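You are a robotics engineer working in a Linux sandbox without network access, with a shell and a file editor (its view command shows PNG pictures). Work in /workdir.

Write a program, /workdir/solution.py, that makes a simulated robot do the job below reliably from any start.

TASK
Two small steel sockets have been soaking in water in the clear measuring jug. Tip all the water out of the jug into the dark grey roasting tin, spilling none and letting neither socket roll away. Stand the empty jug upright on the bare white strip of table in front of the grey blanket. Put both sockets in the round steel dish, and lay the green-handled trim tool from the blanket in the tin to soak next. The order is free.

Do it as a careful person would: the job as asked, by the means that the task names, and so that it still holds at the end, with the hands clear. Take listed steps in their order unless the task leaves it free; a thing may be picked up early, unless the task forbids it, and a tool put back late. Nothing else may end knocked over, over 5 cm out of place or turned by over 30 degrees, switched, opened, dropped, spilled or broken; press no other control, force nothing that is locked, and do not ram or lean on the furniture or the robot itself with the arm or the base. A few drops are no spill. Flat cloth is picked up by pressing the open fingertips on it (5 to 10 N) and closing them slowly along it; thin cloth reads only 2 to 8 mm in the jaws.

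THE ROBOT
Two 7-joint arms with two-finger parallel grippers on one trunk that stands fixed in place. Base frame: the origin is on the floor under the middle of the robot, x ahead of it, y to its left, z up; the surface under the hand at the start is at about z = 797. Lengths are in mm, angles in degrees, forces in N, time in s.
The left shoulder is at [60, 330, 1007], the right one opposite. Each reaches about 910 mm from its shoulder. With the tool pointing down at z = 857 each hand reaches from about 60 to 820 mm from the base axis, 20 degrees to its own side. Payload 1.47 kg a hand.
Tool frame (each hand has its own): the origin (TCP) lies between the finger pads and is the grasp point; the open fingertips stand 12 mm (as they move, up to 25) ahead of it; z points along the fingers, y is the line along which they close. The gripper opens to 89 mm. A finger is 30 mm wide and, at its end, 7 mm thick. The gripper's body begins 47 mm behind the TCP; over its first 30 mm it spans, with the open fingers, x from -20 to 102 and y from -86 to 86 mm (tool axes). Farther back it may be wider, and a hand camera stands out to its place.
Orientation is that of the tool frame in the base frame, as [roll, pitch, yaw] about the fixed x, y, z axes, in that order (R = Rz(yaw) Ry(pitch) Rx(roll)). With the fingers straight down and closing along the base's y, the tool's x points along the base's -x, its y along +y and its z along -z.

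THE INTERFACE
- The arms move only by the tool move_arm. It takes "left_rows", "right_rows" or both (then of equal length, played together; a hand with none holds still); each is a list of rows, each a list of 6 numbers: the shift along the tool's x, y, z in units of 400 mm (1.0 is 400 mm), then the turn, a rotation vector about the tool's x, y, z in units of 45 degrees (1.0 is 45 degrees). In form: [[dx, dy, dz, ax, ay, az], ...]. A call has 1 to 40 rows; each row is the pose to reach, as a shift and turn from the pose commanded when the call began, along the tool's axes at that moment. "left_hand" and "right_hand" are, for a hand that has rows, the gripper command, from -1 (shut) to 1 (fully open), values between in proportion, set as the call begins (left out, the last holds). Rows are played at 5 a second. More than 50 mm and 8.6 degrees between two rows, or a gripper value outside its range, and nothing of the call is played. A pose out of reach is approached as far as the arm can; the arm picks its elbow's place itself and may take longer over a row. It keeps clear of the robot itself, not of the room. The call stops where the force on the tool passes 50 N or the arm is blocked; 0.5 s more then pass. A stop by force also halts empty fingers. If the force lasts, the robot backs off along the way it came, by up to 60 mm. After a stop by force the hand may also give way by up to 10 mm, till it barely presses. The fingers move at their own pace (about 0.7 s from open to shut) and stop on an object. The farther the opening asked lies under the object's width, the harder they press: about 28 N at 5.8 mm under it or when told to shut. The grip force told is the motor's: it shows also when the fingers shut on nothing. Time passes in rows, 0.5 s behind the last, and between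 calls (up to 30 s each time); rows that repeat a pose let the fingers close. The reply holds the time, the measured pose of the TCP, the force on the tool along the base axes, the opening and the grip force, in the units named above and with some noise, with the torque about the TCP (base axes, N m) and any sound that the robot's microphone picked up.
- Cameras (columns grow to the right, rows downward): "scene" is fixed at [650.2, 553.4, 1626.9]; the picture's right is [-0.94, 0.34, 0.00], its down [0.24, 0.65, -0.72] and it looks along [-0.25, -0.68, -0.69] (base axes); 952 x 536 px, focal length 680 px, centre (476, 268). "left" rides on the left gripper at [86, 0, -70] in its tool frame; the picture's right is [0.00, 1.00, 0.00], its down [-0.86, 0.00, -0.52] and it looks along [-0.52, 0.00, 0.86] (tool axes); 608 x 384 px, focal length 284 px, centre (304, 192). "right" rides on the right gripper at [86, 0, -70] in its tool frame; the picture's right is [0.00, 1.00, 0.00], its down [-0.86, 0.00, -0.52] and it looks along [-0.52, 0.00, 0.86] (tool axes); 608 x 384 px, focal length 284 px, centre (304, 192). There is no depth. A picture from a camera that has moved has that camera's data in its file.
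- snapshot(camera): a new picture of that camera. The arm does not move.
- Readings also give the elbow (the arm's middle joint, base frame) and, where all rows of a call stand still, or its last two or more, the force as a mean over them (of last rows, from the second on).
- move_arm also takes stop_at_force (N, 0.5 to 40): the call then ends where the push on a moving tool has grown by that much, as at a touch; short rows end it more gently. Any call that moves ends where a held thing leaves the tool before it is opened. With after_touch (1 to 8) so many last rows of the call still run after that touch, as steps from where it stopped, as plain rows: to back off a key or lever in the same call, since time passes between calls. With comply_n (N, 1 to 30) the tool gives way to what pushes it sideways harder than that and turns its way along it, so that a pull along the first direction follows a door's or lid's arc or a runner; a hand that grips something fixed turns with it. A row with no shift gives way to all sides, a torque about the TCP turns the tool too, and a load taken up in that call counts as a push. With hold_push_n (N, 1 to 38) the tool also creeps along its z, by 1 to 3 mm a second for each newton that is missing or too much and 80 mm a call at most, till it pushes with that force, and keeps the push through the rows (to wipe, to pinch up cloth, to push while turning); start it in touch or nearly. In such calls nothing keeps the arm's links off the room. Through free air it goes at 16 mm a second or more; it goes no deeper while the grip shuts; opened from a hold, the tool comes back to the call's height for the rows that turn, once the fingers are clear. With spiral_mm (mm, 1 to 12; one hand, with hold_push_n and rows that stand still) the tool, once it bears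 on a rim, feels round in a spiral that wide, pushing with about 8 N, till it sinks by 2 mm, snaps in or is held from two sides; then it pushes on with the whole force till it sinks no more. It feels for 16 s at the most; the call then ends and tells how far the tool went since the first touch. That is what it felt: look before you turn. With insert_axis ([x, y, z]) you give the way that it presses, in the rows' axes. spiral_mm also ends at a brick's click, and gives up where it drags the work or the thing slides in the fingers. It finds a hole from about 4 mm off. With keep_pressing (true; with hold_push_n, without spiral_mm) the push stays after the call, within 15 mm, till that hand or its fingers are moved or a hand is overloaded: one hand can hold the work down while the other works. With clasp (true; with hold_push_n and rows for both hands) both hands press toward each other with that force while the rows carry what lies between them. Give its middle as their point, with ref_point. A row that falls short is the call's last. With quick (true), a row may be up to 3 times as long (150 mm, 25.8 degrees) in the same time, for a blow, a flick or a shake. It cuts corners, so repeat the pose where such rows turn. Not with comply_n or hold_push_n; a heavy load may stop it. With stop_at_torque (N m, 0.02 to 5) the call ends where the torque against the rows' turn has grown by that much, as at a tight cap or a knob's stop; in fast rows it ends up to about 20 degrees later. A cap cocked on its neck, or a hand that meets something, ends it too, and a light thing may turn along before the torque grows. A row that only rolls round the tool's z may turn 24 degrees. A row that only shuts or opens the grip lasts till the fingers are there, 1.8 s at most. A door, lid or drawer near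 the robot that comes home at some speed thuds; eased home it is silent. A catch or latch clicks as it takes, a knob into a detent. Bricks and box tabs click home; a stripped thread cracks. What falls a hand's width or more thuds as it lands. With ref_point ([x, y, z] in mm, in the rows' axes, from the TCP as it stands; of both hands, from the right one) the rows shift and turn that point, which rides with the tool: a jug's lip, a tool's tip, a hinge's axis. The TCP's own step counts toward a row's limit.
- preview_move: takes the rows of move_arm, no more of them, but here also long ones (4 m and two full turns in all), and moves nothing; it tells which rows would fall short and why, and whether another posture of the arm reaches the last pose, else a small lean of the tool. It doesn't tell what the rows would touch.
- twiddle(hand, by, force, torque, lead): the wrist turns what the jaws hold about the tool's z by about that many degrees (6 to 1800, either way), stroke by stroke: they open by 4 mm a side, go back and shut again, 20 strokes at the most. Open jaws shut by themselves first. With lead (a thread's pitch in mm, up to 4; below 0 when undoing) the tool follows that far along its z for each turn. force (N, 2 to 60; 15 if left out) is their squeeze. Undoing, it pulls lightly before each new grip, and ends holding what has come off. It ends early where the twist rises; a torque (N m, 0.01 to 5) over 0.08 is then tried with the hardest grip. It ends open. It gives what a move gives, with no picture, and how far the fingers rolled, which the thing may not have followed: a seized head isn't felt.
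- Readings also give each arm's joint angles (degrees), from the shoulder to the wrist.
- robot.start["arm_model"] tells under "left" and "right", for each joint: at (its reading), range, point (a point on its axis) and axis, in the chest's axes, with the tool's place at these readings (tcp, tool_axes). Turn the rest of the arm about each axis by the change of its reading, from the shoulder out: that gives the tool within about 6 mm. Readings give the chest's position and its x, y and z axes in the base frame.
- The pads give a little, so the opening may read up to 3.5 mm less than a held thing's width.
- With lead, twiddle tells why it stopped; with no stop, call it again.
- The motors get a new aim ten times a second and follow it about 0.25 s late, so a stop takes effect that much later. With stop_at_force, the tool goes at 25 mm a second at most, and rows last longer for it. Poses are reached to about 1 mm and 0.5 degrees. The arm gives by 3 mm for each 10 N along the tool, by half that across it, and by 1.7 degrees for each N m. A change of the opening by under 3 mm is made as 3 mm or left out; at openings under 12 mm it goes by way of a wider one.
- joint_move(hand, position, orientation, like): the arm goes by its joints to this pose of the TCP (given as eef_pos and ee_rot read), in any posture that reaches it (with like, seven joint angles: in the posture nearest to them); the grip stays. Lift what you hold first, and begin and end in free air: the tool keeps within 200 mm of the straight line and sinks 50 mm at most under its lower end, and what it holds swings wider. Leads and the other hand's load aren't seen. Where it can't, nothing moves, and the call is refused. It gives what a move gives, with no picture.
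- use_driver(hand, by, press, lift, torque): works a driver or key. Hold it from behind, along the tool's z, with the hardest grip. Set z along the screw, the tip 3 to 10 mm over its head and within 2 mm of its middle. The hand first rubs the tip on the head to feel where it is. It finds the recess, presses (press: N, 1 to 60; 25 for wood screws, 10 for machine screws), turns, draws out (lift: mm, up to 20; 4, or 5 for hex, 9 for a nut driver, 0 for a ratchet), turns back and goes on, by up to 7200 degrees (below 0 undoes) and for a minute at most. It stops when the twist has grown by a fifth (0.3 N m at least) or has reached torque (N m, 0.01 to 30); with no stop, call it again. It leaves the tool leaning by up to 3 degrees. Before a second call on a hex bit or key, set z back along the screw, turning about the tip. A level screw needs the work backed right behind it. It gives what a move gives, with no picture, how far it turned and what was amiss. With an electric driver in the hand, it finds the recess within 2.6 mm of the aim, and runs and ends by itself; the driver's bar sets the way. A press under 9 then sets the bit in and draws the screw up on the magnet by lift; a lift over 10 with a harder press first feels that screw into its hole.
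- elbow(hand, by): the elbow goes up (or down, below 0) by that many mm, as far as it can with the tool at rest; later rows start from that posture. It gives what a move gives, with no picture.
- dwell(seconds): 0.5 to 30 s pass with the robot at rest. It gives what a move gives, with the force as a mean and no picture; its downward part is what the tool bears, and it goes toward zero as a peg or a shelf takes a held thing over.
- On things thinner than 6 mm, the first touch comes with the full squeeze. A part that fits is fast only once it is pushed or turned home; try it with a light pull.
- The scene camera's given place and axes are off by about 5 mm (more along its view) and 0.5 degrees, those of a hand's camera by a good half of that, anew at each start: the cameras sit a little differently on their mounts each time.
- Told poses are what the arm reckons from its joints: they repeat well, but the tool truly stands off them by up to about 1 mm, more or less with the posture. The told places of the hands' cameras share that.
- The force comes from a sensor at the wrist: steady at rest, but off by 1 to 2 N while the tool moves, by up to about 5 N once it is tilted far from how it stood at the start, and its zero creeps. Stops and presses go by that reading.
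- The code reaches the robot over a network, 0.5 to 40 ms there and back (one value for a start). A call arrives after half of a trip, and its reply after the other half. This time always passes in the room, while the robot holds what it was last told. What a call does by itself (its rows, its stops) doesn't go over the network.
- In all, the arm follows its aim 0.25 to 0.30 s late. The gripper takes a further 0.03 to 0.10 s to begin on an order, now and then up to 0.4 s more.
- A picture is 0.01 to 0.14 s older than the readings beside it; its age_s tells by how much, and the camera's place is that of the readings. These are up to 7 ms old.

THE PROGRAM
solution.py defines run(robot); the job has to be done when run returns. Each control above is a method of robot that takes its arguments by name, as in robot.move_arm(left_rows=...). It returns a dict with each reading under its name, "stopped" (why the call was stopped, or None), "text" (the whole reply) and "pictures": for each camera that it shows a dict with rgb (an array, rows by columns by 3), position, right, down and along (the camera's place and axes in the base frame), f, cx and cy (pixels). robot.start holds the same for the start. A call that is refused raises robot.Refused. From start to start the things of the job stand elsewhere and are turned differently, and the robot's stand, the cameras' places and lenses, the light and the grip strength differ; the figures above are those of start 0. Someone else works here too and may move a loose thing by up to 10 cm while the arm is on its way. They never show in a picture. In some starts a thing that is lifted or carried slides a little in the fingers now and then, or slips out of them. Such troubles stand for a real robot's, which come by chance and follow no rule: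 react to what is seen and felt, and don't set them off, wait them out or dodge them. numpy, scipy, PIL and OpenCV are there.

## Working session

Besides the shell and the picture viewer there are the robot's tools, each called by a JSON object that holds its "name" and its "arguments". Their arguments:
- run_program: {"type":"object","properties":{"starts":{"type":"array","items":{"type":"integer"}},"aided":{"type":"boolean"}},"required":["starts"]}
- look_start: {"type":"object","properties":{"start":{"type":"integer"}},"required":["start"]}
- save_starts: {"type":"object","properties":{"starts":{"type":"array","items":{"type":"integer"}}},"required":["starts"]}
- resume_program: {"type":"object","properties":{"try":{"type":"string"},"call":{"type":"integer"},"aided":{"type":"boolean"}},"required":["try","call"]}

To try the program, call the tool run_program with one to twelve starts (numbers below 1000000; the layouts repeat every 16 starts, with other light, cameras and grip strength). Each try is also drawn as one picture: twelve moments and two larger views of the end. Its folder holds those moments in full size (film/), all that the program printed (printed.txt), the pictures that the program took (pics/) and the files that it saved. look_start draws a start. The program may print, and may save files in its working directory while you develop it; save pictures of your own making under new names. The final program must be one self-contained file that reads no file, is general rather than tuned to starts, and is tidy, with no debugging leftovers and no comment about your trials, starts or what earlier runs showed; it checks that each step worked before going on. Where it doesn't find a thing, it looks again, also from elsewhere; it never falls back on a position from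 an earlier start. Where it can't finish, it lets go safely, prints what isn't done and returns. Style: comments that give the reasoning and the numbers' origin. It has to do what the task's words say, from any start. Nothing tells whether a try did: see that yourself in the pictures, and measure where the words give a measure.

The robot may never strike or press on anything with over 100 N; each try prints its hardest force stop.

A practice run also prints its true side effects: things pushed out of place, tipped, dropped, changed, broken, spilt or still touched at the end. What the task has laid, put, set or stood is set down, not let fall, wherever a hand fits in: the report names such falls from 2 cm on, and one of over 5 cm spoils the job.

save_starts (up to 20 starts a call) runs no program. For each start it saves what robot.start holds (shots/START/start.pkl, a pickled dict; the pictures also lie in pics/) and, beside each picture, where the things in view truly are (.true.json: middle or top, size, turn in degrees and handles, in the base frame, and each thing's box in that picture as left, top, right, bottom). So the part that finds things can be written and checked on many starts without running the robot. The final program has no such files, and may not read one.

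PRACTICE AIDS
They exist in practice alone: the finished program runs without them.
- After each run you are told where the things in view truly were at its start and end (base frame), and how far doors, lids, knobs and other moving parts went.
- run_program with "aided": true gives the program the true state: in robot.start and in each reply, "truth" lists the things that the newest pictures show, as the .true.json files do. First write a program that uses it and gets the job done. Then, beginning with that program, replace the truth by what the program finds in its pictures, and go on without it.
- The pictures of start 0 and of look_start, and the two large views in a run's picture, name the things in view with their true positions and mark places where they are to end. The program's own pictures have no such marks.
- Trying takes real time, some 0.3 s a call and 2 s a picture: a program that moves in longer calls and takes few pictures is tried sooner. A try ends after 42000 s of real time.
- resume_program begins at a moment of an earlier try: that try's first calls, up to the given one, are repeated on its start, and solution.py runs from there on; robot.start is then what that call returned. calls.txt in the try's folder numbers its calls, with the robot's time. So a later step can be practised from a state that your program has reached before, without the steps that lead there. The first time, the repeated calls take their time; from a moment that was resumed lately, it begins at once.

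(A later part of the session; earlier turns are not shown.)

```bash
cd /workdir; cat dev/p4_job.py | head -420
```

```text
# ---------------------------------------------------------------------------------------------- grips and ways

# The jug is taken from above, one finger inside its wall and one outside its handle, which lie 50 mm apart. The two
# pads bear over their whole length, so it can't swing in the grip, and the hand stays over the water when it is tipped.
JUG_GRIP = np.array([-76.0, 0, 108])                          # leaves 10 mm between the rim and the gripper's body
JUG_HAND = turn(Y, -3.5) @ np.column_stack([-Y, -X, -Z])      # parallel to the jug's flared wall
JUG_LIP = np.array([71.0, 0, 145])
SLIDE = 22            # a held thing may have crept this far out of the fingers
SOCKET_GRIP = 27      # TCP over a socket's floor: the closing fingertips then stay 3 mm over it
TIN_FLOOR, DISH_FLOOR = TABLE + 3, TABLE + 16
TOOL_GRIP = TABLE + 31      # the fingertips reach 10 mm below the middle of the handle

# Stages of the pour: the tilt, the lip's place ahead of the tin's middle, the gap to the tin, and degrees per row.
# Water that falls from much higher than the tin's rim splashes over it. So the 145 mm long jug is dipped into the tin
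# foot first, which needs its lip 56 mm ahead, and the water (62 to 88 degrees) is let out at about 25 ml a second.
# The sockets slide at about 104 degrees; the lip is then low and drawn back, so they have the tin's length to stop in.
POUR = [(0, 56, 55, 3), (20, 56, 32, 3), (35, 56, 15, 3), (45, 56, 12, 3), (55, 56, 8, 3),
        (62, 56, 8, 0.5), (69, 56, 8, 0.5), (76, 56, 8, 0.5), (82, 56, 10, 0.5), (88, 56, 12, 0.5),
        (94, 15, 12, 0.8), (100, -25, 12, 0.8), (106, -25, 12, 0.8), (112, -25, 31, 0.8), (118, -25, 50, 0.8)]


def jug_held(foot, rot):
    return foot + rot @ JUG_GRIP, rot @ JUG_HAND


def jug_upright(place, height=0):
    return jug_held(at(place, TABLE + height), turn(Z, place[2]))


def jug_tipped(tin, toward, tilt, ahead, clear):
    """The hand's pose with the jug tipped toward a heading, its lip so far ahead of the tin's middle, and so high
    that the jug, slid or not, stays that clear of the tin."""
    body = np.array([p for h in np.linspace(-SLIDE, 145, 12) for p in circle(50 + max(h, 0) / 14.5, h)] + [JUG_LIP])
    rot = turn(heading(toward + 90), tilt) @ turn(Z, toward)
    lip = at(tin, 0) + heading(toward) * ahead
    points = (body - JUG_LIP) @ rot.T + lip
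    # The tin's wall rises 2 mm for each mm outward; it is taken as 5 mm nearer, for the error of the tin's place.
    wall = np.clip(TABLE + 50 + 2 * box_distance(*local(tin, points), (133, 87), 30), TIN_FLOOR, TABLE + 50)
    return jug_held(lip + Z * (wall + clear - points[:, 2]).max() - rot @ JUG_LIP, rot)


def pouring_ways(tin, over):
    """Ways to pour along the tin, each from a pose to look from, through POUR, to the jug upright again.
    over is extra height, to pass things that already lie in the tin."""
    for toward in wrap(tin[2] - 90, 180) + 90 + np.array([0, -12, 12, -180]):
        down = [jug_tipped(tin, toward, tilt, ahead, clear + over) for tilt, ahead, clear, _ in POUR]
        up = [jug_tipped(tin, toward, tilt, 0, 40 + over) for tilt in (100, 80, 60, 40, 20)]
        yield [(down[0][0] + [15, 0, 40], down[0][1]), *down, *up, down[0]]


def socket_grips(socket, across, floor, room, jug, refused):
    """Grips (pose, opening) for a socket, the best first. room(points) tells how far points are from what is around.
    The socket is up to 36 mm across and its place is known to 7 mm, hence the wide opening where there is room."""
    options = []
    for side in range(-180, 180, 15):
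        for opening in (54, 44):
            pose = at(socket, floor + SOCKET_GRIP), hand_down(side)
            pads = lattice((-15, 0, 15), np.outer((-1, 1), (opening / 2, opening / 2 + 8)).ravel(), [0]) @ pose[1].T + pose[0]
            body = lattice((-45, 30, 110), (-70, 0, 70), [0]) @ pose[1].T + pose[0]
            clear = min(room(pads).min(), 7, 7 if jug is None else JUG.distance(jug, body).min())
            # A lying socket is held best square to its axis; the wrist has most room with the camera outward.
            merit = clear + 3 * (opening == 54) - 4 * abs(np.sin(np.radians(side + 90 - across))) - abs(side) / 50
            merit -= sum(12 for tried in refused if gap(tried[0], socket) < 15 and angle_between(tried[1], pose[1]) < 25)
            options.append((merit, pose, opening))
    return [option[1:] for option in sorted(options, key=lambda option: -option[0])[:6]]


def dish_ways(dish, others, shoulder):
    """Ways to set a socket down in the dish, as far from its wall and the others (offsets from its middle) as can be."""
    side = bearing(dish - shoulder)
    spots = lattice(span(36, 4), span(24, 4)).reshape(-1, 2)
    # The socket and the opened fingers cover 34 by 62 mm. The first socket leaves room for the second.
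    clear = 63 - np.linalg.norm(np.abs(spots) + (17, 31), axis=1)
    for other in others or [-36 * heading(side)]:
        clear = np.minimum(clear, box_distance(*(local((0, 0, side), other) - spots).T, (17, 31), 5) - 17)
    spot = beside((*dish[:2], side), *spots[clear.argmax()], DISH_FLOOR + SOCKET_GRIP)
    for lean in (0, 12, 24):
        yield [raised((spot, hand_down(side, lean)), 75), (spot, hand_down(side, lean))]


def laying_ways(tin, now, lean):
    """Ways to lay the trim tool in the tin, the least turn from its heading now first. It is 249 mm long and the
    tin's floor 236 by 150, so it has to lie 24 degrees askew; its middle is 64 mm from the grip."""
    for toward in sorted(tin[2] + np.array([-24, 24, 156, 204]), key=lambda toward: abs(wrap(toward - now))):
        pose = beside((*tin[:2], toward), -64, 0, TOOL_GRIP + lean / 8), hand_down(toward, lean)
        yield [raised(pose, 105), pose]


# ---------------------------------------------------------------------------------------------- the job

class Job:
    """Each step looks first. It returns True if it sees its work done; else it does a piece of it and is called again."""
    # From 430 mm up a picture covers about 900 by 400 mm. The first three cover the middle of the table, where the
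    # arms work; the others are for a search.
    OVERVIEW = [(400, -200), (650, -100), (450, 200)]
    FURTHER = [(400, -550), (700, -400), (700, 200), (400, 480), (300, 0)]

    def __init__(self, robot):
        self.rig = Rig(robot)
        self.places, self.arms = self.rig.places, (self.rig.right, self.rig.left)
        self.overview, self.first_places = [], {}
        self.blanket = None             # x of the blanket's front edge
        self.pours, self.empty, self.stood, self.laid = 0, False, False, False
        self.delivered = []             # where sockets were set down, from the dish's middle
        self.refused = []               # grips that came to nothing
        self.held = None                # arm, thing, pose and opening to put it back with
        self.handled = False            # whether anything was picked up in this round
        self.slipped_at = None          # where the hand was after it last lost or put back something

    # ---- looking

    def look(self, target, height, offset=(0, 0)):
        """A picture from above, with the target a little over its middle, where the fingers hide nothing."""
        def ways(arm):
            out = unit(at(at(target, 0) - arm.kin.shoulder, 0))
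            for shift in (0, 40, -40, 80, -80, -160):
                for side in (0, 30, -30, 60, -60):
                    eye = at(target, height) + at(offset, 0) + out * shift
                    pose = camera_pose(eye, at(target, TABLE) - 35 * heading(side), side)
                    yield [raised(pose, max(TRAVEL - pose[0][2], 0)), pose]
        arm, way = self.rig.choose(ways, self.arms)
        arm.go(way[-1], opening=OPEN)
        return arm.picture()

    def survey(self):
        self.overview = [self.look(target, TABLE + 430) for target in self.OVERVIEW]
        for thing in (TIN, DISH, JUG, TOOL):
            fits = [thing.locate(view, target, 300) for view, target in zip(self.overview, self.OVERVIEW)]
            place, fit = max(fits, key=lambda fit: fit[1])
            if fit > 0.85 * thing.enough:
                self.places[thing] = place
        self.first_places = dict(self.places)
        return True

    def guesses(self, thing):
        """Where a thing was last seen, and then wherever a search of the table shows something like it."""
        if thing in self.places:
            yield self.places[thing]
        for target in self.OVERVIEW + self.FURTHER:
            place, fit = thing.locate(self.look(target, TABLE + 430), target, 300)
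            if fit > 0.85 * thing.enough:
                yield place

    def find(self, thing, height=TABLE + 340, offset=(0, 0)):
        """A thing's place now, taken from a picture that has it near the middle, and that picture."""
        for guess in self.guesses(thing):
            for _ in range(3):
                view = self.look(guess, height, offset)
                place, fit = thing.locate(view, guess, 130)
                if fit < 0.85 * thing.enough:
                    break
                if fit > thing.enough and gap(place, guess) < 40:
                    self.places[thing] = place
                    return place, view
                guess = place
        self.places.pop(thing, None)
        raise Missing(f"the {thing.name} was not found")

    def confirm(self, arm, thing):
        """The last look before a grip: the thing may have been moved while the hand was on its way."""
        place = thing.follow(arm.picture(), self.places[thing])
        if place is not self.places[thing]:
            if place is not None:
                self.places[thing] = place
            raise Trouble(f"the {thing.name} is not where it was")

    # ---- handling

    def take(self, arm, thing, grip, opening, widths, lift):
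        """From just over the grip: feels its way down, shuts, checks the width of what it has, and lifts."""
        above = arm.pose
        touched = arm.feel(grip, 5, 3.5)
        blocked = touched and arm.pose[0][2] > grip[0][2] + 5
        if touched and not blocked:
            arm.move(raised(arm.pose, 2))
        width = None if blocked else arm.grip(0)
        if blocked or not widths[0] < width < widths[1]:
            self.refused.append(grip)
            arm.grip(opening)
            arm.move(above, step=15)
            raise Trouble("the fingers met something on the way down" if blocked else f"the fingers shut to {width:.0f} mm")
        self.held, self.handled = (arm, thing, arm.pose, opening), True
        self.places.pop(thing, None)
        arm.move(raised(grip, lift), step=15)

    def bring(self, arm, goal, ways):
        """Carries what the hand holds over a goal, following it if it has been moved. Returns the way on from there."""
        for _ in range(4):
            place = self.places[goal]
            way = max(ways(place), key=lambda way: min(arm.room_from_here(way), Arm.AMPLE - 4))
            if arm.room_from_here(way) < Arm.ROOM:
                raise Trouble(f"the {goal.name} is out of this posture's reach")
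            arm.move(way[0], step=22, degrees=5)
            found = goal.follow(arm.picture(), place)
            if found is None:
                # Higher up, and with the camera swung forward, the picture takes in more.
                p, r = way[0]
                arm.move((p + Z * 70, turn(r[:, 1], 15) @ r), step=22, degrees=5)
                found = goal.follow(arm.picture(), place)
                if found is None:
                    raise Trouble(f"the {goal.name} is not where it was")
            if found is place:
                return way
            self.places[goal] = found
        raise Trouble(f"the {goal.name} doesn't stay in one place")

    def set_down(self, arm, pose, opening):
        """Lowers what the hand holds until it is borne, opens and rises. It may hang lower than when it was taken."""
        arm.move(raised(pose, SLIDE + 20), step=20)
        for _ in range(3):
            before = arm.pose[0][2]
            touched = arm.feel(raised(pose, -10), 3, 2.5)
            height = arm.pose[0][2] - pose[0][2]
            # An early touch may be a sagging end or the sensor's noise; it is firm when going on gains nothing.
            if not touched or height < 4 or before - arm.pose[0][2] < 3:
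                break
        if arm.width < 12:
            raise Trouble("the held thing left the fingers")
        if not touched or height > SLIDE + 14:
            raise Trouble(f"the held thing was not borne where it should be, but {height:.0f} mm off that height")
        arm.grip(opening or arm.width + 14)
        self.held = None
        arm.move(raised(pose, 80), step=20)

    def let_go(self):
        """After trouble: puts back what the hand still holds, or notes where it lost it."""
        if self.held is None:
            return
        arm, thing, home, opening = self.held
        if arm.width > 12:
            try:
                arm.move(raised(arm.pose, 25), raised(home, 105), step=20, degrees=5)
                self.set_down(arm, home, opening)
            except Trouble:
                if arm.width > 12:
                    arm.feel((at(arm.pose[0], TABLE + 15), arm.pose[1]), 4, 3)
                    arm.grip(opening)
                    arm.move(raised(arm.pose, 80), step=20)
        self.held, self.slipped_at = None, arm.pose[0]
        if thing:
            self.places[thing] = np.array([*arm.pose[0][:2], 0])

    # ---- the jug

    def free_spots(self, side):
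        """Bare places for the jug in the middle of the strip, to the left (1) or right (-1) of the tin, the best first.
        From 310 mm off the tin's middle on, the jug leaves the hand room to work anywhere in the tin."""
        tin = self.places[TIN]
        for ahead, away in ((40, 380), (140, 320), (-60, 450)):
            target = tin[0] + ahead if self.blanket is None else self.blanket - 130, tin[1] + side * away
            view = self.look(target, TABLE + 430)
            if side < 0:
                self.blanket = blanket_edge(view, target) or self.blanket
            if self.blanket is not None:
                # The strip is 300 mm wide between the table's edge and the blanket.
                spots = [np.array([self.blanket - 150, tin[1] + side * d, 90]) for d in range(320, 521, 25)]
                spots = [spot for spot in spots if bare(view, spot)]
                if spots:
                    # Where it is to stay, it gets some more room; on the left it has to be within the right arm's reach.
                    return sorted(spots, key=lambda spot: abs(gap(spot, tin) - (370 if side < 0 else 0)))
        raise Missing("no bare place was found on the strip")

    def standing_ways(self, spots):
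        for spot in spots:
            if TIN.distance(self.places[TIN], spot) > 160:
                for toward in (spot[2], spot[2] + 30, spot[2] - 30):
                    yield [jug_upright((*spot[:2], toward), 100), jug_upright((*spot[:2], toward))]

    def pouring_ways(self, tin):
        return pouring_ways(tin, 35 if self.pours or self.laid else 0)       # the sockets and the handle are lower than that

    def pour(self, arm, unloaded):
        """Tips the held jug out into the tin. unloaded is the force reading of the empty hand."""
        for _ in range(2):
            way = self.bring(arm, TIN, self.pouring_ways)
            for pace, stages in groupby(zip(POUR, way[1:]), lambda stage: stage[0][3]):
                arm.move(*[pose for _, pose in stages], step=12, degrees=pace)
            self.rig.call("dwell", seconds=2)
            self.pours += 1
            arm.move(*way[1 + len(POUR):], step=25, degrees=6)
            # The jug weighs 1.5 N, and 3 N or more with its water.
            if unloaded - arm.weight() < 2.4:
                break
        self.empty = True

    def jug_step(self):
        if self.stood:
            jug, view = self.find(JUG)
            inside = level(jug, 45, TABLE + 15, 1)
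            # Seen through the jug, a socket reaches 0.35 or more and the bare floor 0.1.
            left_in = sockets_in(glint([view], inside), inside, gap(inside, jug) < 32, 0.24)
            if left_in and self.pours < 2 and len(self.delivered) < 2:
                self.empty = False
            # Its foot is 100 mm wide; 75 mm from the strip's middle it is still 25 mm from either edge.
            if self.empty and abs(jug[0] - (self.blanket - 150)) < 75:
                return True
        self.stood = False
        tin, _ = self.find(TIN)
        spots = self.free_spots(-1)
        jug, _ = self.find(JUG)
        del self.places[JUG]            # it goes with the hand, so it is nothing to plan around
        picking = [jug_upright(jug, 70), jug_upright(jug), jug_upright(jug, 85)]
        try:
            middles = [[]] if self.empty else list(self.pouring_ways(tin))
            ends = list(self.standing_ways(spots))[:6]
            arm, way = self.rig.choose(lambda arm: (picking + middle + end for middle in middles for end in ends), self.arms[:1])
            final = True
        except Trouble:
            # Beyond the right arm's reach: the left arm stands it next to the tin first.
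            self.places[JUG] = jug
            spots = self.free_spots(1)
            del self.places[JUG]
            arm, way = self.rig.choose(lambda arm: (picking + end for end in self.standing_ways(spots)), self.arms[1:])
            final = False
        arm.go(way[0], then=way[1:], opening=78)
        self.places[JUG] = jug
        unloaded = arm.weight()
        self.confirm(arm, JUG)
        self.take(arm, JUG, way[1], 78, (44, 56), 85)
        if final and not self.empty:
            self.pour(arm, unloaded)
        ends = list(self.standing_ways(spots))
        end = max(ends, key=lambda end: min(arm.room_from_here(end), Arm.AMPLE - 4), default=None)
        if end is None or arm.room_from_here(end) < Arm.ROOM:
            raise Trouble("no bare place on the strip is within this posture's reach")
        arm.move(end[0], step=22, degrees=5)
        self.set_down(arm, end[1], 78)
        spout = end[1][1] @ JUG_HAND.T @ X
        self.places[JUG], self.stood = np.array([*(end[1][0] - spout * JUG_GRIP[0])[:2], bearing(spout)]), final
        return False

    # ---- the sockets

    def close_look(self, place, floor, reach, allowed):
        """The sockets around a place and the heading square to each, from three sides."""
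        offsets = [beside((0, 0, wrap(place[2] - 90, 180) + 90), *offset, 0) for offset in ((70, -20), (-70, -20), (0, 20))]
        views = [self.look(place, TABLE + 260, offset) for offset in offsets]
        points = level(place, reach, floor + 13, 1)
        return [(socket, crosswise(views, socket)) for socket in sockets_in(glint(views, points), points, allowed(points))]

    def strays(self):
        """Places on the open table where something of a socket's size lies that wasn't there at first."""
        around = self.places[TIN] if self.slipped_at is None else self.slipped_at
        points = level(around, 300, TABLE + 13, 1)
        # A tall thing hides table beside it in a picture, the more the taller it is.
        open_table = np.all([thing.distance(place, points) > thing.height / 4
                             for thing, place in [*self.places.items(), *self.first_places.items()]], 0)
        for target, before in zip(self.OVERVIEW, self.overview):
            yield from sockets_in(change(before, self.look(target, TABLE + 430), points), points, open_table)

    def next_socket(self, dish, in_dish):
        """A socket that has yet to be set down in the dish: its place, the heading square to it, the height of its
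        floor, and a function that gives the room around it."""
        def beside_others(wall, others):
            return lambda points: np.min([wall(points)] + [gap(points, other) - 16 for other, _ in others], 0)

        def tin_wall(points):
            return -box_distance(*local(tin, points), (120, 76), 20)

        def dish_wall(points):
            return 63 - gap(points, dish)

        def things(points):
            return np.min([thing.distance(place, points) for thing, place in self.places.items()], 0)

        tin, _ = self.find(TIN)
        found = [] if self.laid else self.close_look(tin, TIN_FLOOR, 160, lambda points: tin_wall(points) > 8)
        if found:
            return *found[0], TIN_FLOOR, beside_others(tin_wall, found[1:])
        if len(in_dish) > len(self.delivered) and self.slipped_at is not None:
            # One has fallen into the dish; it is the one that lies farthest from where a socket was set down.
            found = self.close_look(dish, DISH_FLOOR, 70, lambda points: dish_wall(points) > 12)
            found.sort(key=lambda s: -min((gap(s[0], dish + spot) for spot in self.delivered), default=0))
            if len(found) > len(self.delivered):
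                return *found[0], DISH_FLOOR, beside_others(dish_wall, found[1:])
        for stray in self.strays():
            found = self.close_look(at(stray, 0), TABLE + 2, 50, lambda points: gap(points, stray) < 15)
            if found:
                return *found[0], TABLE + 2, things
        raise Missing("no further socket was found in the tin or on the table")

    def socket_step(self):
        # Seen at a slant, a standing socket shows its dark side against the dish's bright floor.
        dish, view = self.find(DISH, TABLE + 290, (-90, -50))
        points = level(dish, 70, DISH_FLOOR + 11, 1)
        in_dish = sockets_in(glint([view], points) * (gap(points, dish) < 58), points, gap(points, dish) < 50)
        if len(self.delivered) >= 2 and len(in_dish) < 2:
            in_dish = [socket for socket, _ in self.close_look(dish, DISH_FLOOR, 70, lambda points: gap(points, dish) < 50)]
        if len(self.delivered) >= 2 and len(in_dish) == 2:
            return True
        socket, across, floor, room = self.next_socket(dish, in_dish)
        others = [at(other - dish, 0) for other in in_dish if gap(other, socket) > 20] if self.delivered or floor == DISH_FLOOR else []
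        grips = socket_grips(socket, across, floor, room, self.places.get(JUG), self.refused)
        arm, way = self.rig.choose(lambda arm: ([(at(socket, TRAVEL), grip[1]), grip, (at(socket, LOW + 10), grip[1]), *end]
                                                for grip, _ in grips for end in dish_ways(dish, others, arm.kin.shoulder)), self.arms)
        opening = next(opening for grip, opening in grips if grip is way[1])
        arm.go(raised(way[1], 60), then=way[1:], opening=opening)
        view, points = arm.picture(), level(socket, 50, socket[2], 1)
        pushed = TIN.follow(view, self.places[TIN]) if floor == TIN_FLOOR else None
        if (pushed is not None and pushed is not self.places[TIN]
                or not sockets_in(glint([view], points), points, gap(points, socket) < 8)):
            raise Trouble("the socket is not where it was")
        self.take(arm, None, way[1], opening, (17, 39), LOW + 10 - way[1][0][2])
        end = self.bring(arm, DISH, lambda dish: dish_ways(dish, others, arm.kin.shoulder))
        self.set_down(arm, end[1], None)
        self.delivered.append(at(end[1][0] - self.places[DISH], 0))
        return False

    # ---- the trim tool

    def tool_step(self):
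        tin, _ = self.find(TIN)
        tool, _ = self.find(TOOL)
        ends = np.array([beside(tool, along, 0, 0) for along in (TOOL.low[0], TOOL.high[0])])
        if self.laid and TIN.distance(tin, ends).max() < -14:       # the rim is 9 mm wide
            return True
        self.laid = False
        grips = [(at(tool, TOOL_GRIP + lean / 8), hand_down(tool[2], lean)) for lean in (0, 15, 30)]
        arm, way = self.rig.choose(lambda arm: ([raised(grip, 60), grip, raised(grip, 105), *end] for grip, lean in zip(grips, (0, 15, 30))
                                                for end in laying_ways(tin, tool[2], lean)), self.arms)
```

```bash
cd /workdir; sed -n 420,470p dev/p4_job.py; cat dev/p2_view.py dev/p3_find.py
```

```text
                                                for end in laying_ways(tin, tool[2], lean)), self.arms)
        lean = np.degrees(np.arccos(min(-way[1][1][2, 2], 1)))
        arm.go(way[0], then=way[1:], opening=54)
        self.confirm(arm, TOOL)
        self.take(arm, TOOL, way[1], 54, (26, 38), 105)
        end = self.bring(arm, TIN, lambda tin: laying_ways(tin, tool[2], lean))
        self.set_down(arm, end[1], 50)
        self.places[TOOL], self.laid = np.array([*end[1][0][:2], bearing(end[1][1][:, 0])]), True
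        return False

    # ---- the whole

    def attempt(self, step):
        """Repeats a step until it is done. Returns None, or the last trouble if it could not be done."""
        last = "it did not hold"
        for _ in range(9):
            try:
                if step():
                    return None
            except Trouble as trouble:
                last = trouble
                print(f"At {self.rig.last['clock']:.0f} s: {trouble}")
                try:
                    self.let_go()
                except Trouble as further:
                    print(f"While letting go: {further}")
                if isinstance(trouble, Missing):
                    break
        return last


def run(robot):
    job = Job(robot)
    job.attempt(job.survey)
    steps = {"tip the jug out into the tin and stand it on the strip": job.jug_step,
             "put both sockets in the dish": job.socket_step,
             "lay the trim tool in the tin": job.tool_step}
    # Every further round sees whether everything still holds and mends what doesn't, until one has nothing to do.
    for later in (False, True, True, True):
        job.handled, troubles = False, {}
        for text, step in steps.items():
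            troubles[text] = job.attempt(step)
            if troubles[text] and not later:
                break           # the later steps would make this one harder to mend
        if later and not job.handled:
            break
    for text, trouble in troubles.items():
        print(f"Not done: {text} ({trouble})" if trouble else f"Done: {text}")
# ---------------------------------------------------------------------------------------------- pictures

# The hand camera in the tool's axes, from the data sheet: its place, and its right, down and along as columns.
CAMERA_PLACE = np.array([86.0, 0.0, -70.0])
CAMERA_AXES = np.column_stack([Y, unit([-0.857, 0, -0.516]), unit([-0.516, 0, 0.857])])


def camera_pose(eye, target, side=0.0):
    """The hand's pose that puts its camera at the eye, aimed at the target, with the top of the picture toward side."""
    along = unit(target - eye)
    right = unit(np.cross(along, heading(side)))
    rot = np.column_stack([right, np.cross(along, right), along]) @ CAMERA_AXES.T
    return eye - rot @ CAMERA_PLACE, rot


def blur(image, sigma):
    return cv2.GaussianBlur(image, (0, 0), sigma) if sigma else image


def lattice(*axes):
    """All combinations of the values, with the coordinates along the last axis."""
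    return np.stack(np.meshgrid(*axes, indexing="ij"), -1)


def span(reach, step):
    return np.arange(-(reach // step), reach // step + 1) * float(step)


def level(centre, reach, z, cell):
    """The points of a square map of a level plane."""
    return lattice(centre[0] + span(reach, cell), centre[1] + span(reach, cell), [z])[:, :, 0]


def outline(*lines, spacing=10):
    """Evenly spaced points along some polylines, and the direction of the line at each, as one array."""
    out = []
    for line in map(np.array, lines):
        run = np.r_[0, np.cumsum(np.linalg.norm(np.diff(line, axis=0), axis=1))]
        cuts = np.linspace(0, run[-1], max(round(run[-1] / spacing), 1) + 1)
        ends = np.column_stack([np.interp(cuts, run, c) for c in line.T])
        middles = np.column_stack([np.interp((cuts[1:] + cuts[:-1]) / 2, run, c) for c in line.T])
        out.append([middles, np.diff(ends, axis=0)])
    return np.concatenate(out, 1).astype(np.float32)


def placed(shape, places):
    """An outline (heights over the table) set down at each of several places."""
    rot = Rotation.from_euler("z", places[:, 2:3], degrees=True).as_matrix().astype(np.float32)
    points, directions = shape[:, None] @ rot.transpose(0, 2, 1)
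    return points + np.insert(places[:, None, :2], 2, TABLE, 2).astype(np.float32), directions


def climb(score, tries, step):
    """Coarse to fine: keeps the best of the tries and looks around them in halved steps, down to a tenth.
    score(tries, coarse) is told how coarse the search still is, from 1 down. Returns the best try and its score."""
    around = lattice(*[(-s, 0, s) if s else (0,) for s in step]).reshape(-1, len(step))
    for coarse, keep in ((1, 60), (0.5, 20), (0.25, 8), (0.125, 3), (0.0625, 1)):
        scores = np.concatenate([score(tries[i:i + 3000], coarse) for i in range(0, len(tries), 3000)])
        best = tries[np.argsort(-scores)[:keep]]
        tries = np.unique((best[:, None] + around * coarse / 2).reshape(-1, len(step)), axis=0)
    return best[0], float(scores.max())


class View:
    """A picture with its camera. Where a hand took it, pose and width tell where its fingers are."""

    def __init__(self, picture, pose=None, width=OPEN):
        self.rgb = np.asarray(picture["rgb"], np.float32)
        self.eye = np.asarray(picture["position"], np.float32)
        self.axes = np.array([picture["right"], picture["down"], picture["along"]], np.float32)
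        self.f, self.centre = picture["f"], np.float32([picture["cx"], picture["cy"]]) - 0.5
        self.pose, self.width = pose, width
        self.light = np.log(self.rgb.mean(2) + 12)        # in logarithms, contrast doesn't depend on the exposure
        self.clear = np.ones(self.light.shape, np.float32)
        self.edge_maps = {}

    def pixels(self, points):
        d = (np.asarray(points, np.float32) - self.eye) @ self.axes.T
        return self.centre + np.float32(self.f) * d[..., :2] / np.maximum(d[..., 2:], 1)

    def hide(self, corners):
        """Marks what lies behind a convex body as unseen."""
        cv2.fillConvexPoly(self.clear, cv2.convexHull(np.int32(self.pixels(corners).reshape(-1, 2).clip(-9999, 9999))), 0)

    def hide_fingers(self):
        p, r = self.pose
        tip = 13 + 13 * np.sqrt(max(1 - (self.width / OPEN) ** 2, 0))      # closing fingers swing forward
        for side in (-1, 1):
            y = self.width / 2 + np.array([-1.5, 9, 14, 36])
            finger = lattice((-17, 17), side * y[:2], (tip, -45)).reshape(-1, 3)
            shank = lattice((-17, 17), side * y[1:3], (tip - 18, -45)).reshape(-1, 3)
            self.hide(np.vstack([finger, shank]) @ r.T + p)
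            self.hide(lattice((-17, 22), side * y[::3], (tip - 41, -50)) @ r.T + p)

    def sample(self, image, points):
        """The image's values at a table of points in the room; zero where they are outside the picture."""
        return cv2.remap(image, self.pixels(points), None, cv2.INTER_LINEAR)

    def edges(self, sigma):
        """For each pixel: how much of an edge it is, as a vector at twice the edge's angle, and whether it is seen.
        Each gradient is measured against those around it, so that the faint rim of clear plastic counts nearly as much
        as a black one, and texture, which has edges every way, sums to nothing."""
        if sigma not in self.edge_maps:
            gy, gx = np.gradient(blur(self.light, 1.0))
            size, angle = np.hypot(gx, gy), 2 * np.arctan2(gy, gx)
            grain = np.percentile(size, 30)
            strength = np.tanh(size / (blur(size, 4) + 1.5 * grain) / 1.5) * self.clear
            self.edge_maps[sigma] = blur(np.dstack([strength * np.cos(angle), strength * np.sin(angle), self.clear]), sigma)
        return self.edge_maps[sigma]

    def agreement(self, points, directions, coarse=0.0, least=0.7):
        """How well each row of outline points lies on edges, from about 0 to 1. What is unseen is left out, but at
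        least that share of the outline counts."""
        d, t = (points - self.eye) @ self.axes.T, directions @ self.axes.T
        du, dv = t[..., 0] * d[..., 2] - d[..., 0] * t[..., 2], t[..., 1] * d[..., 2] - d[..., 1] * t[..., 2]
        e = self.sample(self.edges(2.0 * coarse if coarse > 0.2 else 0), points)
        fit = (e[..., 0] * (dv * dv - du * du) - e[..., 1] * 2 * du * dv) / (du * du + dv * dv + 1e-6)
        return fit.mean(1) / np.maximum(e[..., 2].mean(1), least)


class Mount:
    """A hand camera sits some mm off its told place. The open fingers, always in its picture, show by how much."""
    # The measured edges of one open finger that stand against the background, in the tool's axes.
    FINGER = outline([(15, 52.6, -28), (15, 52.6, -10)], [(15, 51.6, -6), (15, 51.6, 8)], [(15, 50.5, 9.7), (15, 46.5, 9.7)],
                     [(11, 44.35, 10), (-11, 44.35, 10)], [(-14.5, 44.35, 6), (-14.5, 44.35, -24)], spacing=1.5)

    def __init__(self):
        self.brightest, self.count, self.offset = 0, 0, np.zeros(3)

    def correct(self, picture, pose, width):
        """The picture as a view from where the camera truly is."""
        if width > OPEN - 1 and self.count < 6:
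            # The brightest of several pictures shows the black fingers against a light ground all round.
            self.brightest, self.count = np.maximum(self.brightest, picture["rgb"]), self.count + 1
            view = View({**picture, "rgb": self.brightest, "position": CAMERA_PLACE,
                         **dict(zip(("right", "down", "along"), CAMERA_AXES.T))})
            points, directions = np.concatenate([self.FINGER, self.FINGER * np.float32([1, -1, 1])], 1)
            self.offset, _ = climb(
                lambda tries, coarse: view.agreement(points - np.float32(tries[:, None]), directions, coarse),
                lattice(*[span(10, 1.25)] * 3).reshape(-1, 3), (1.25, 1.25, 1.25))
        view = View({**picture, "position": picture["position"] + pose[1] @ self.offset}, pose, width)
        view.hide_fingers()
        return view


# ---------------------------------------------------------------------------------------------- the things
# Sizes are the things' own, measured in pictures from above. Outlines are in each thing's axes, heights over the table.

def circle(radius, height, start=0, end=360):
    return [radius * heading(a) + Z * height for a in np.linspace(start, end, 49)]


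def rounded_box(half, corner, height):
    line = [np.sign(heading(quarter + 45)) * [half[0] - corner, half[1] - corner, 0] + p
            for quarter in (0, 90, 180, 270) for p in circle(corner, height, quarter, quarter + 90)]
    return line + line[:1]


def mirrored(line, height):
    return [[(x, side * y, height) for x, y in line] for side in (-1, 1)]


class Thing:
    """Something that is known by its outline. Clutter fits an outline by about 0.3; enough lies between that and
    the fit of the thing itself. period is the turn after which it looks the same, turns the step to search in."""

    def __init__(self, name, shape, enough, period=360, turns=5):
        self.name, self.shape, self.enough, self.period, self.turns = name, shape, enough, period, turns
        self.low, self.high = shape[0].min(0), shape[0].max(0)
        self.height = self.high[2]

    def distance(self, place, points):
        """How far points lie from the thing in plan view, below zero inside it."""
        (u, v), half = local(place, points), (self.high - self.low)[:2] / 2
        return box_distance(u - self.low[0] - half[0], v, half, 0.4 * half[1] if self.period else half[1])

    def fit(self, view, centre, reach, headings, least):
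        """The place within reach of the centre where the outline fits best, and how well it does."""
        tries = lattice(centre[0] + span(reach, 5), centre[1] + span(reach, 5), headings).reshape(-1, 3)
        return climb(lambda places, coarse: view.agreement(*placed(self.shape, places), coarse, least),
                     tries, (5, 5, self.turns if self.period else 0))

    def locate(self, view, centre, reach):
        return self.fit(view, centre, reach, np.arange(0, self.period or 1, self.turns), 0.7)

    def follow(self, view, place):
        """For a close view that may show only a part of the thing: the old place while that fits, else the place to
        which it was pushed (100 mm at most), or None. Parts fit in several places, hence the margin for a new one."""
        swing = self.turns * np.arange(-3, 4) if self.period else np.zeros(1)
        _, old_fit = self.fit(view, place, 5, [place[2]], 0.45)
        new, new_fit = self.fit(view, place, 120, place[2] + swing, 0.45)
        if gap(new, place) > 10 and new_fit > old_fit + 0.1:
            return new if new_fit > 0.85 * self.enough else None
        return place if old_fit > 0.7 * self.enough else None


class GreenThing(Thing):
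    """A thing whose outline counts only around a green patch of a handle's size (240 to 4000 mm2)."""

    def locate(self, view, centre, reach):
        r, g, b = blur(view.rgb, 0.7).transpose(2, 0, 1)
        points = level(centre, reach + 60, TABLE + 25, 2)
        green = view.sample(np.minimum(g - r, g - b) / (g + 20) * view.clear, points) > 0.13
        labels, count = ndimage.label(ndimage.binary_dilation(green, iterations=6))
        patches = [points[green & (labels == k + 1)] for k in range(count)]
        fits = [Thing.locate(self, view, patch.mean(0), 25) for patch in patches if 60 < len(patch) < 1000]
        return max(fits, key=lambda fit: fit[1], default=(None, 0))


# The tin's x runs along it: the outer and the inner edge of its rim.
TIN = Thing("tin", outline(rounded_box((147.5, 99.7), 38, 49), rounded_box((138.7, 90.8), 30, 50.5), spacing=20), 0.6, 180)
# The dish: its rim and the edge of its raised floor.
DISH = Thing("dish", outline(circle(74.5, 45), circle(63.2, 16), spacing=14), 0.55, 0)
# The jug's x runs from its axis to the spout: rim, spout, foot, and the top and the bar of the handle.
JUG = Thing("jug", np.concatenate([
    outline(circle(60, 145, 45, 315), *mirrored([(42.4, 42.4), (60, 19), (68, 7), (70, 0)], 145)),
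    outline(circle(49.5, 1.5), spacing=16),
    outline(*mirrored([(-63, 10), (-96, 10)], 126), spacing=6)], 1), 0.4, 360, 12)
# The trim tool's x runs from the thickest part of the handle to the fork: handle, collar, shaft and fork.
TOOL = GreenThing("trim tool", outline(
    *mirrored([(-60, 0), (-59, 7), (-55, 12), (-45, 15.5), (-30, 16.8), (-10, 16.8), (10, 15.3), (25, 13.3), (40, 12.5),
               (62, 14.5), (63, 0)], 19),
    *mirrored([(82, 2.8), (147, 2.8), (175, 8.5), (188, 9.5)], 16), spacing=7), 0.43)


def glint(views, points):
    """A map (1 mm cells) of how sharply things stand out from their surroundings in every one of the views. Chrome
    does so from all sides, whereas the lamps' reflections in water or steel move with the camera."""
    least = np.inf
    for view in views:
        seen = view.sample(view.clear, points) > 0.99
        light = blur(np.where(seen, view.sample(view.light, points), np.median(view.light)), 0.8)
        ground = cv2.medianBlur(np.uint8(light * 45), 41) / np.float32(45)
        edges = np.minimum(np.hypot(*np.gradient(light)) / 0.12, 1)
        spots = np.minimum(np.abs(light - ground) / 0.35, 1)
        least = np.minimum(least, np.where(seen, np.sqrt(blur(edges, 2) * blur(spots, 2)), np.inf))
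    return np.where(np.isfinite(least), least, 0)


def change(before, now, points):
    """A map of the small things that differ between two views from the same place, on the scale of glint."""
    seen = before.sample(before.clear, points) * now.sample(now.clear, points) > 0.99
    difference = blur((now.sample(now.light, points) - before.sample(before.light, points)) * seen, 1)
    shade = cv2.medianBlur(np.uint8(np.clip(128 + difference * 60, 0, 255)), 51) / np.float32(60) - 128 / 60
    return np.minimum(np.abs(difference - shade) / 0.25, 1) * seen


def sockets_in(image, points, allowed, least=0.34):
    """The places of up to two socket-sized patches (26 mm) in such a map, the clearer first. A socket averages
    0.45 or more, drops and ripples less than 0.3."""
    disc = np.float32(gap(level((0, 0), 13, 0, 1), (0, 0)) < 13.5)
    score = (cv2.filter2D(np.float32(image), -1, disc / disc.sum()) * allowed)[::2, ::2].ravel()
    best = np.argsort(-score)[:600]
    score, places = score[best], points[::2, ::2].reshape(-1, 3)[best]
    # Two sockets that touch make one long patch, so both are placed together, at least a socket's width apart.
    # Two discs on one socket reach only about 1.5 times the score of one.
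    pairs = (score[:, None] + score) * (gap(places[:, None], places) > 25)
    i, j = sorted(np.unravel_index(pairs.argmax(), pairs.shape))
    if score[j] > least and (gap(places[i], places[j]) > 34 or pairs[i, j] > 1.66 * score[0]):
        return [places[i], places[j]]
    return [places[0]] if score[0] > least else []


def crosswise(views, socket):
    """The heading square to a lying socket, whose highlights run along it. For a standing one any heading will do."""
    points, total = level(socket, 16, socket[2], 1), 0
    for view in views:
        gx, gy = np.gradient(blur(view.sample(view.light, points), 0.8))
        slope = (gx + 1j * gy)[gap(points, socket) < 15]
        total += np.sum(slope ** 2 / (np.abs(slope) + 0.05))
    return np.degrees(np.angle(total)) / 2


def blanket_edge(view, around):
    """The x at which the white table ends at the blanket's black binding, near a place in front of it; or None."""
    points = lattice(around[0] + np.arange(-120, 300, 2), around[1] + span(100, 4), [TABLE])[:, :, 0]
    seen = view.sample(view.clear, points) > 0.99
    profile = np.ma.median(np.ma.array(view.sample(view.light, points), mask=~seen), 1).filled(np.nan)
    # The binding is 25 mm wide and has about a quarter of the table's brightness: a step of 1.2 in logarithms.
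    steps = np.nan_to_num([profile[i - 30:i].mean() - profile[i:i + 9].mean() for i in range(30, len(profile) - 9)])
    if steps.max() < 0.6:
        return None
    first = np.argmax(steps >= 0.6)         # dark things on the blanket make further steps behind it
    return points[30 + first + steps[first:first + 12].argmax(), 0, 0]


def bare(view, place):
    """Whether the table is seen to be bare under a jug at this place. Shadows and stains keep over half its brightness."""
    points = level(place, 70, TABLE, 2)
    light = view.sample(view.light, points)
    return np.mean((view.sample(view.clear, points) > 0.99) & (light > np.percentile(view.light, 85) - 0.65)) > 0.95
```

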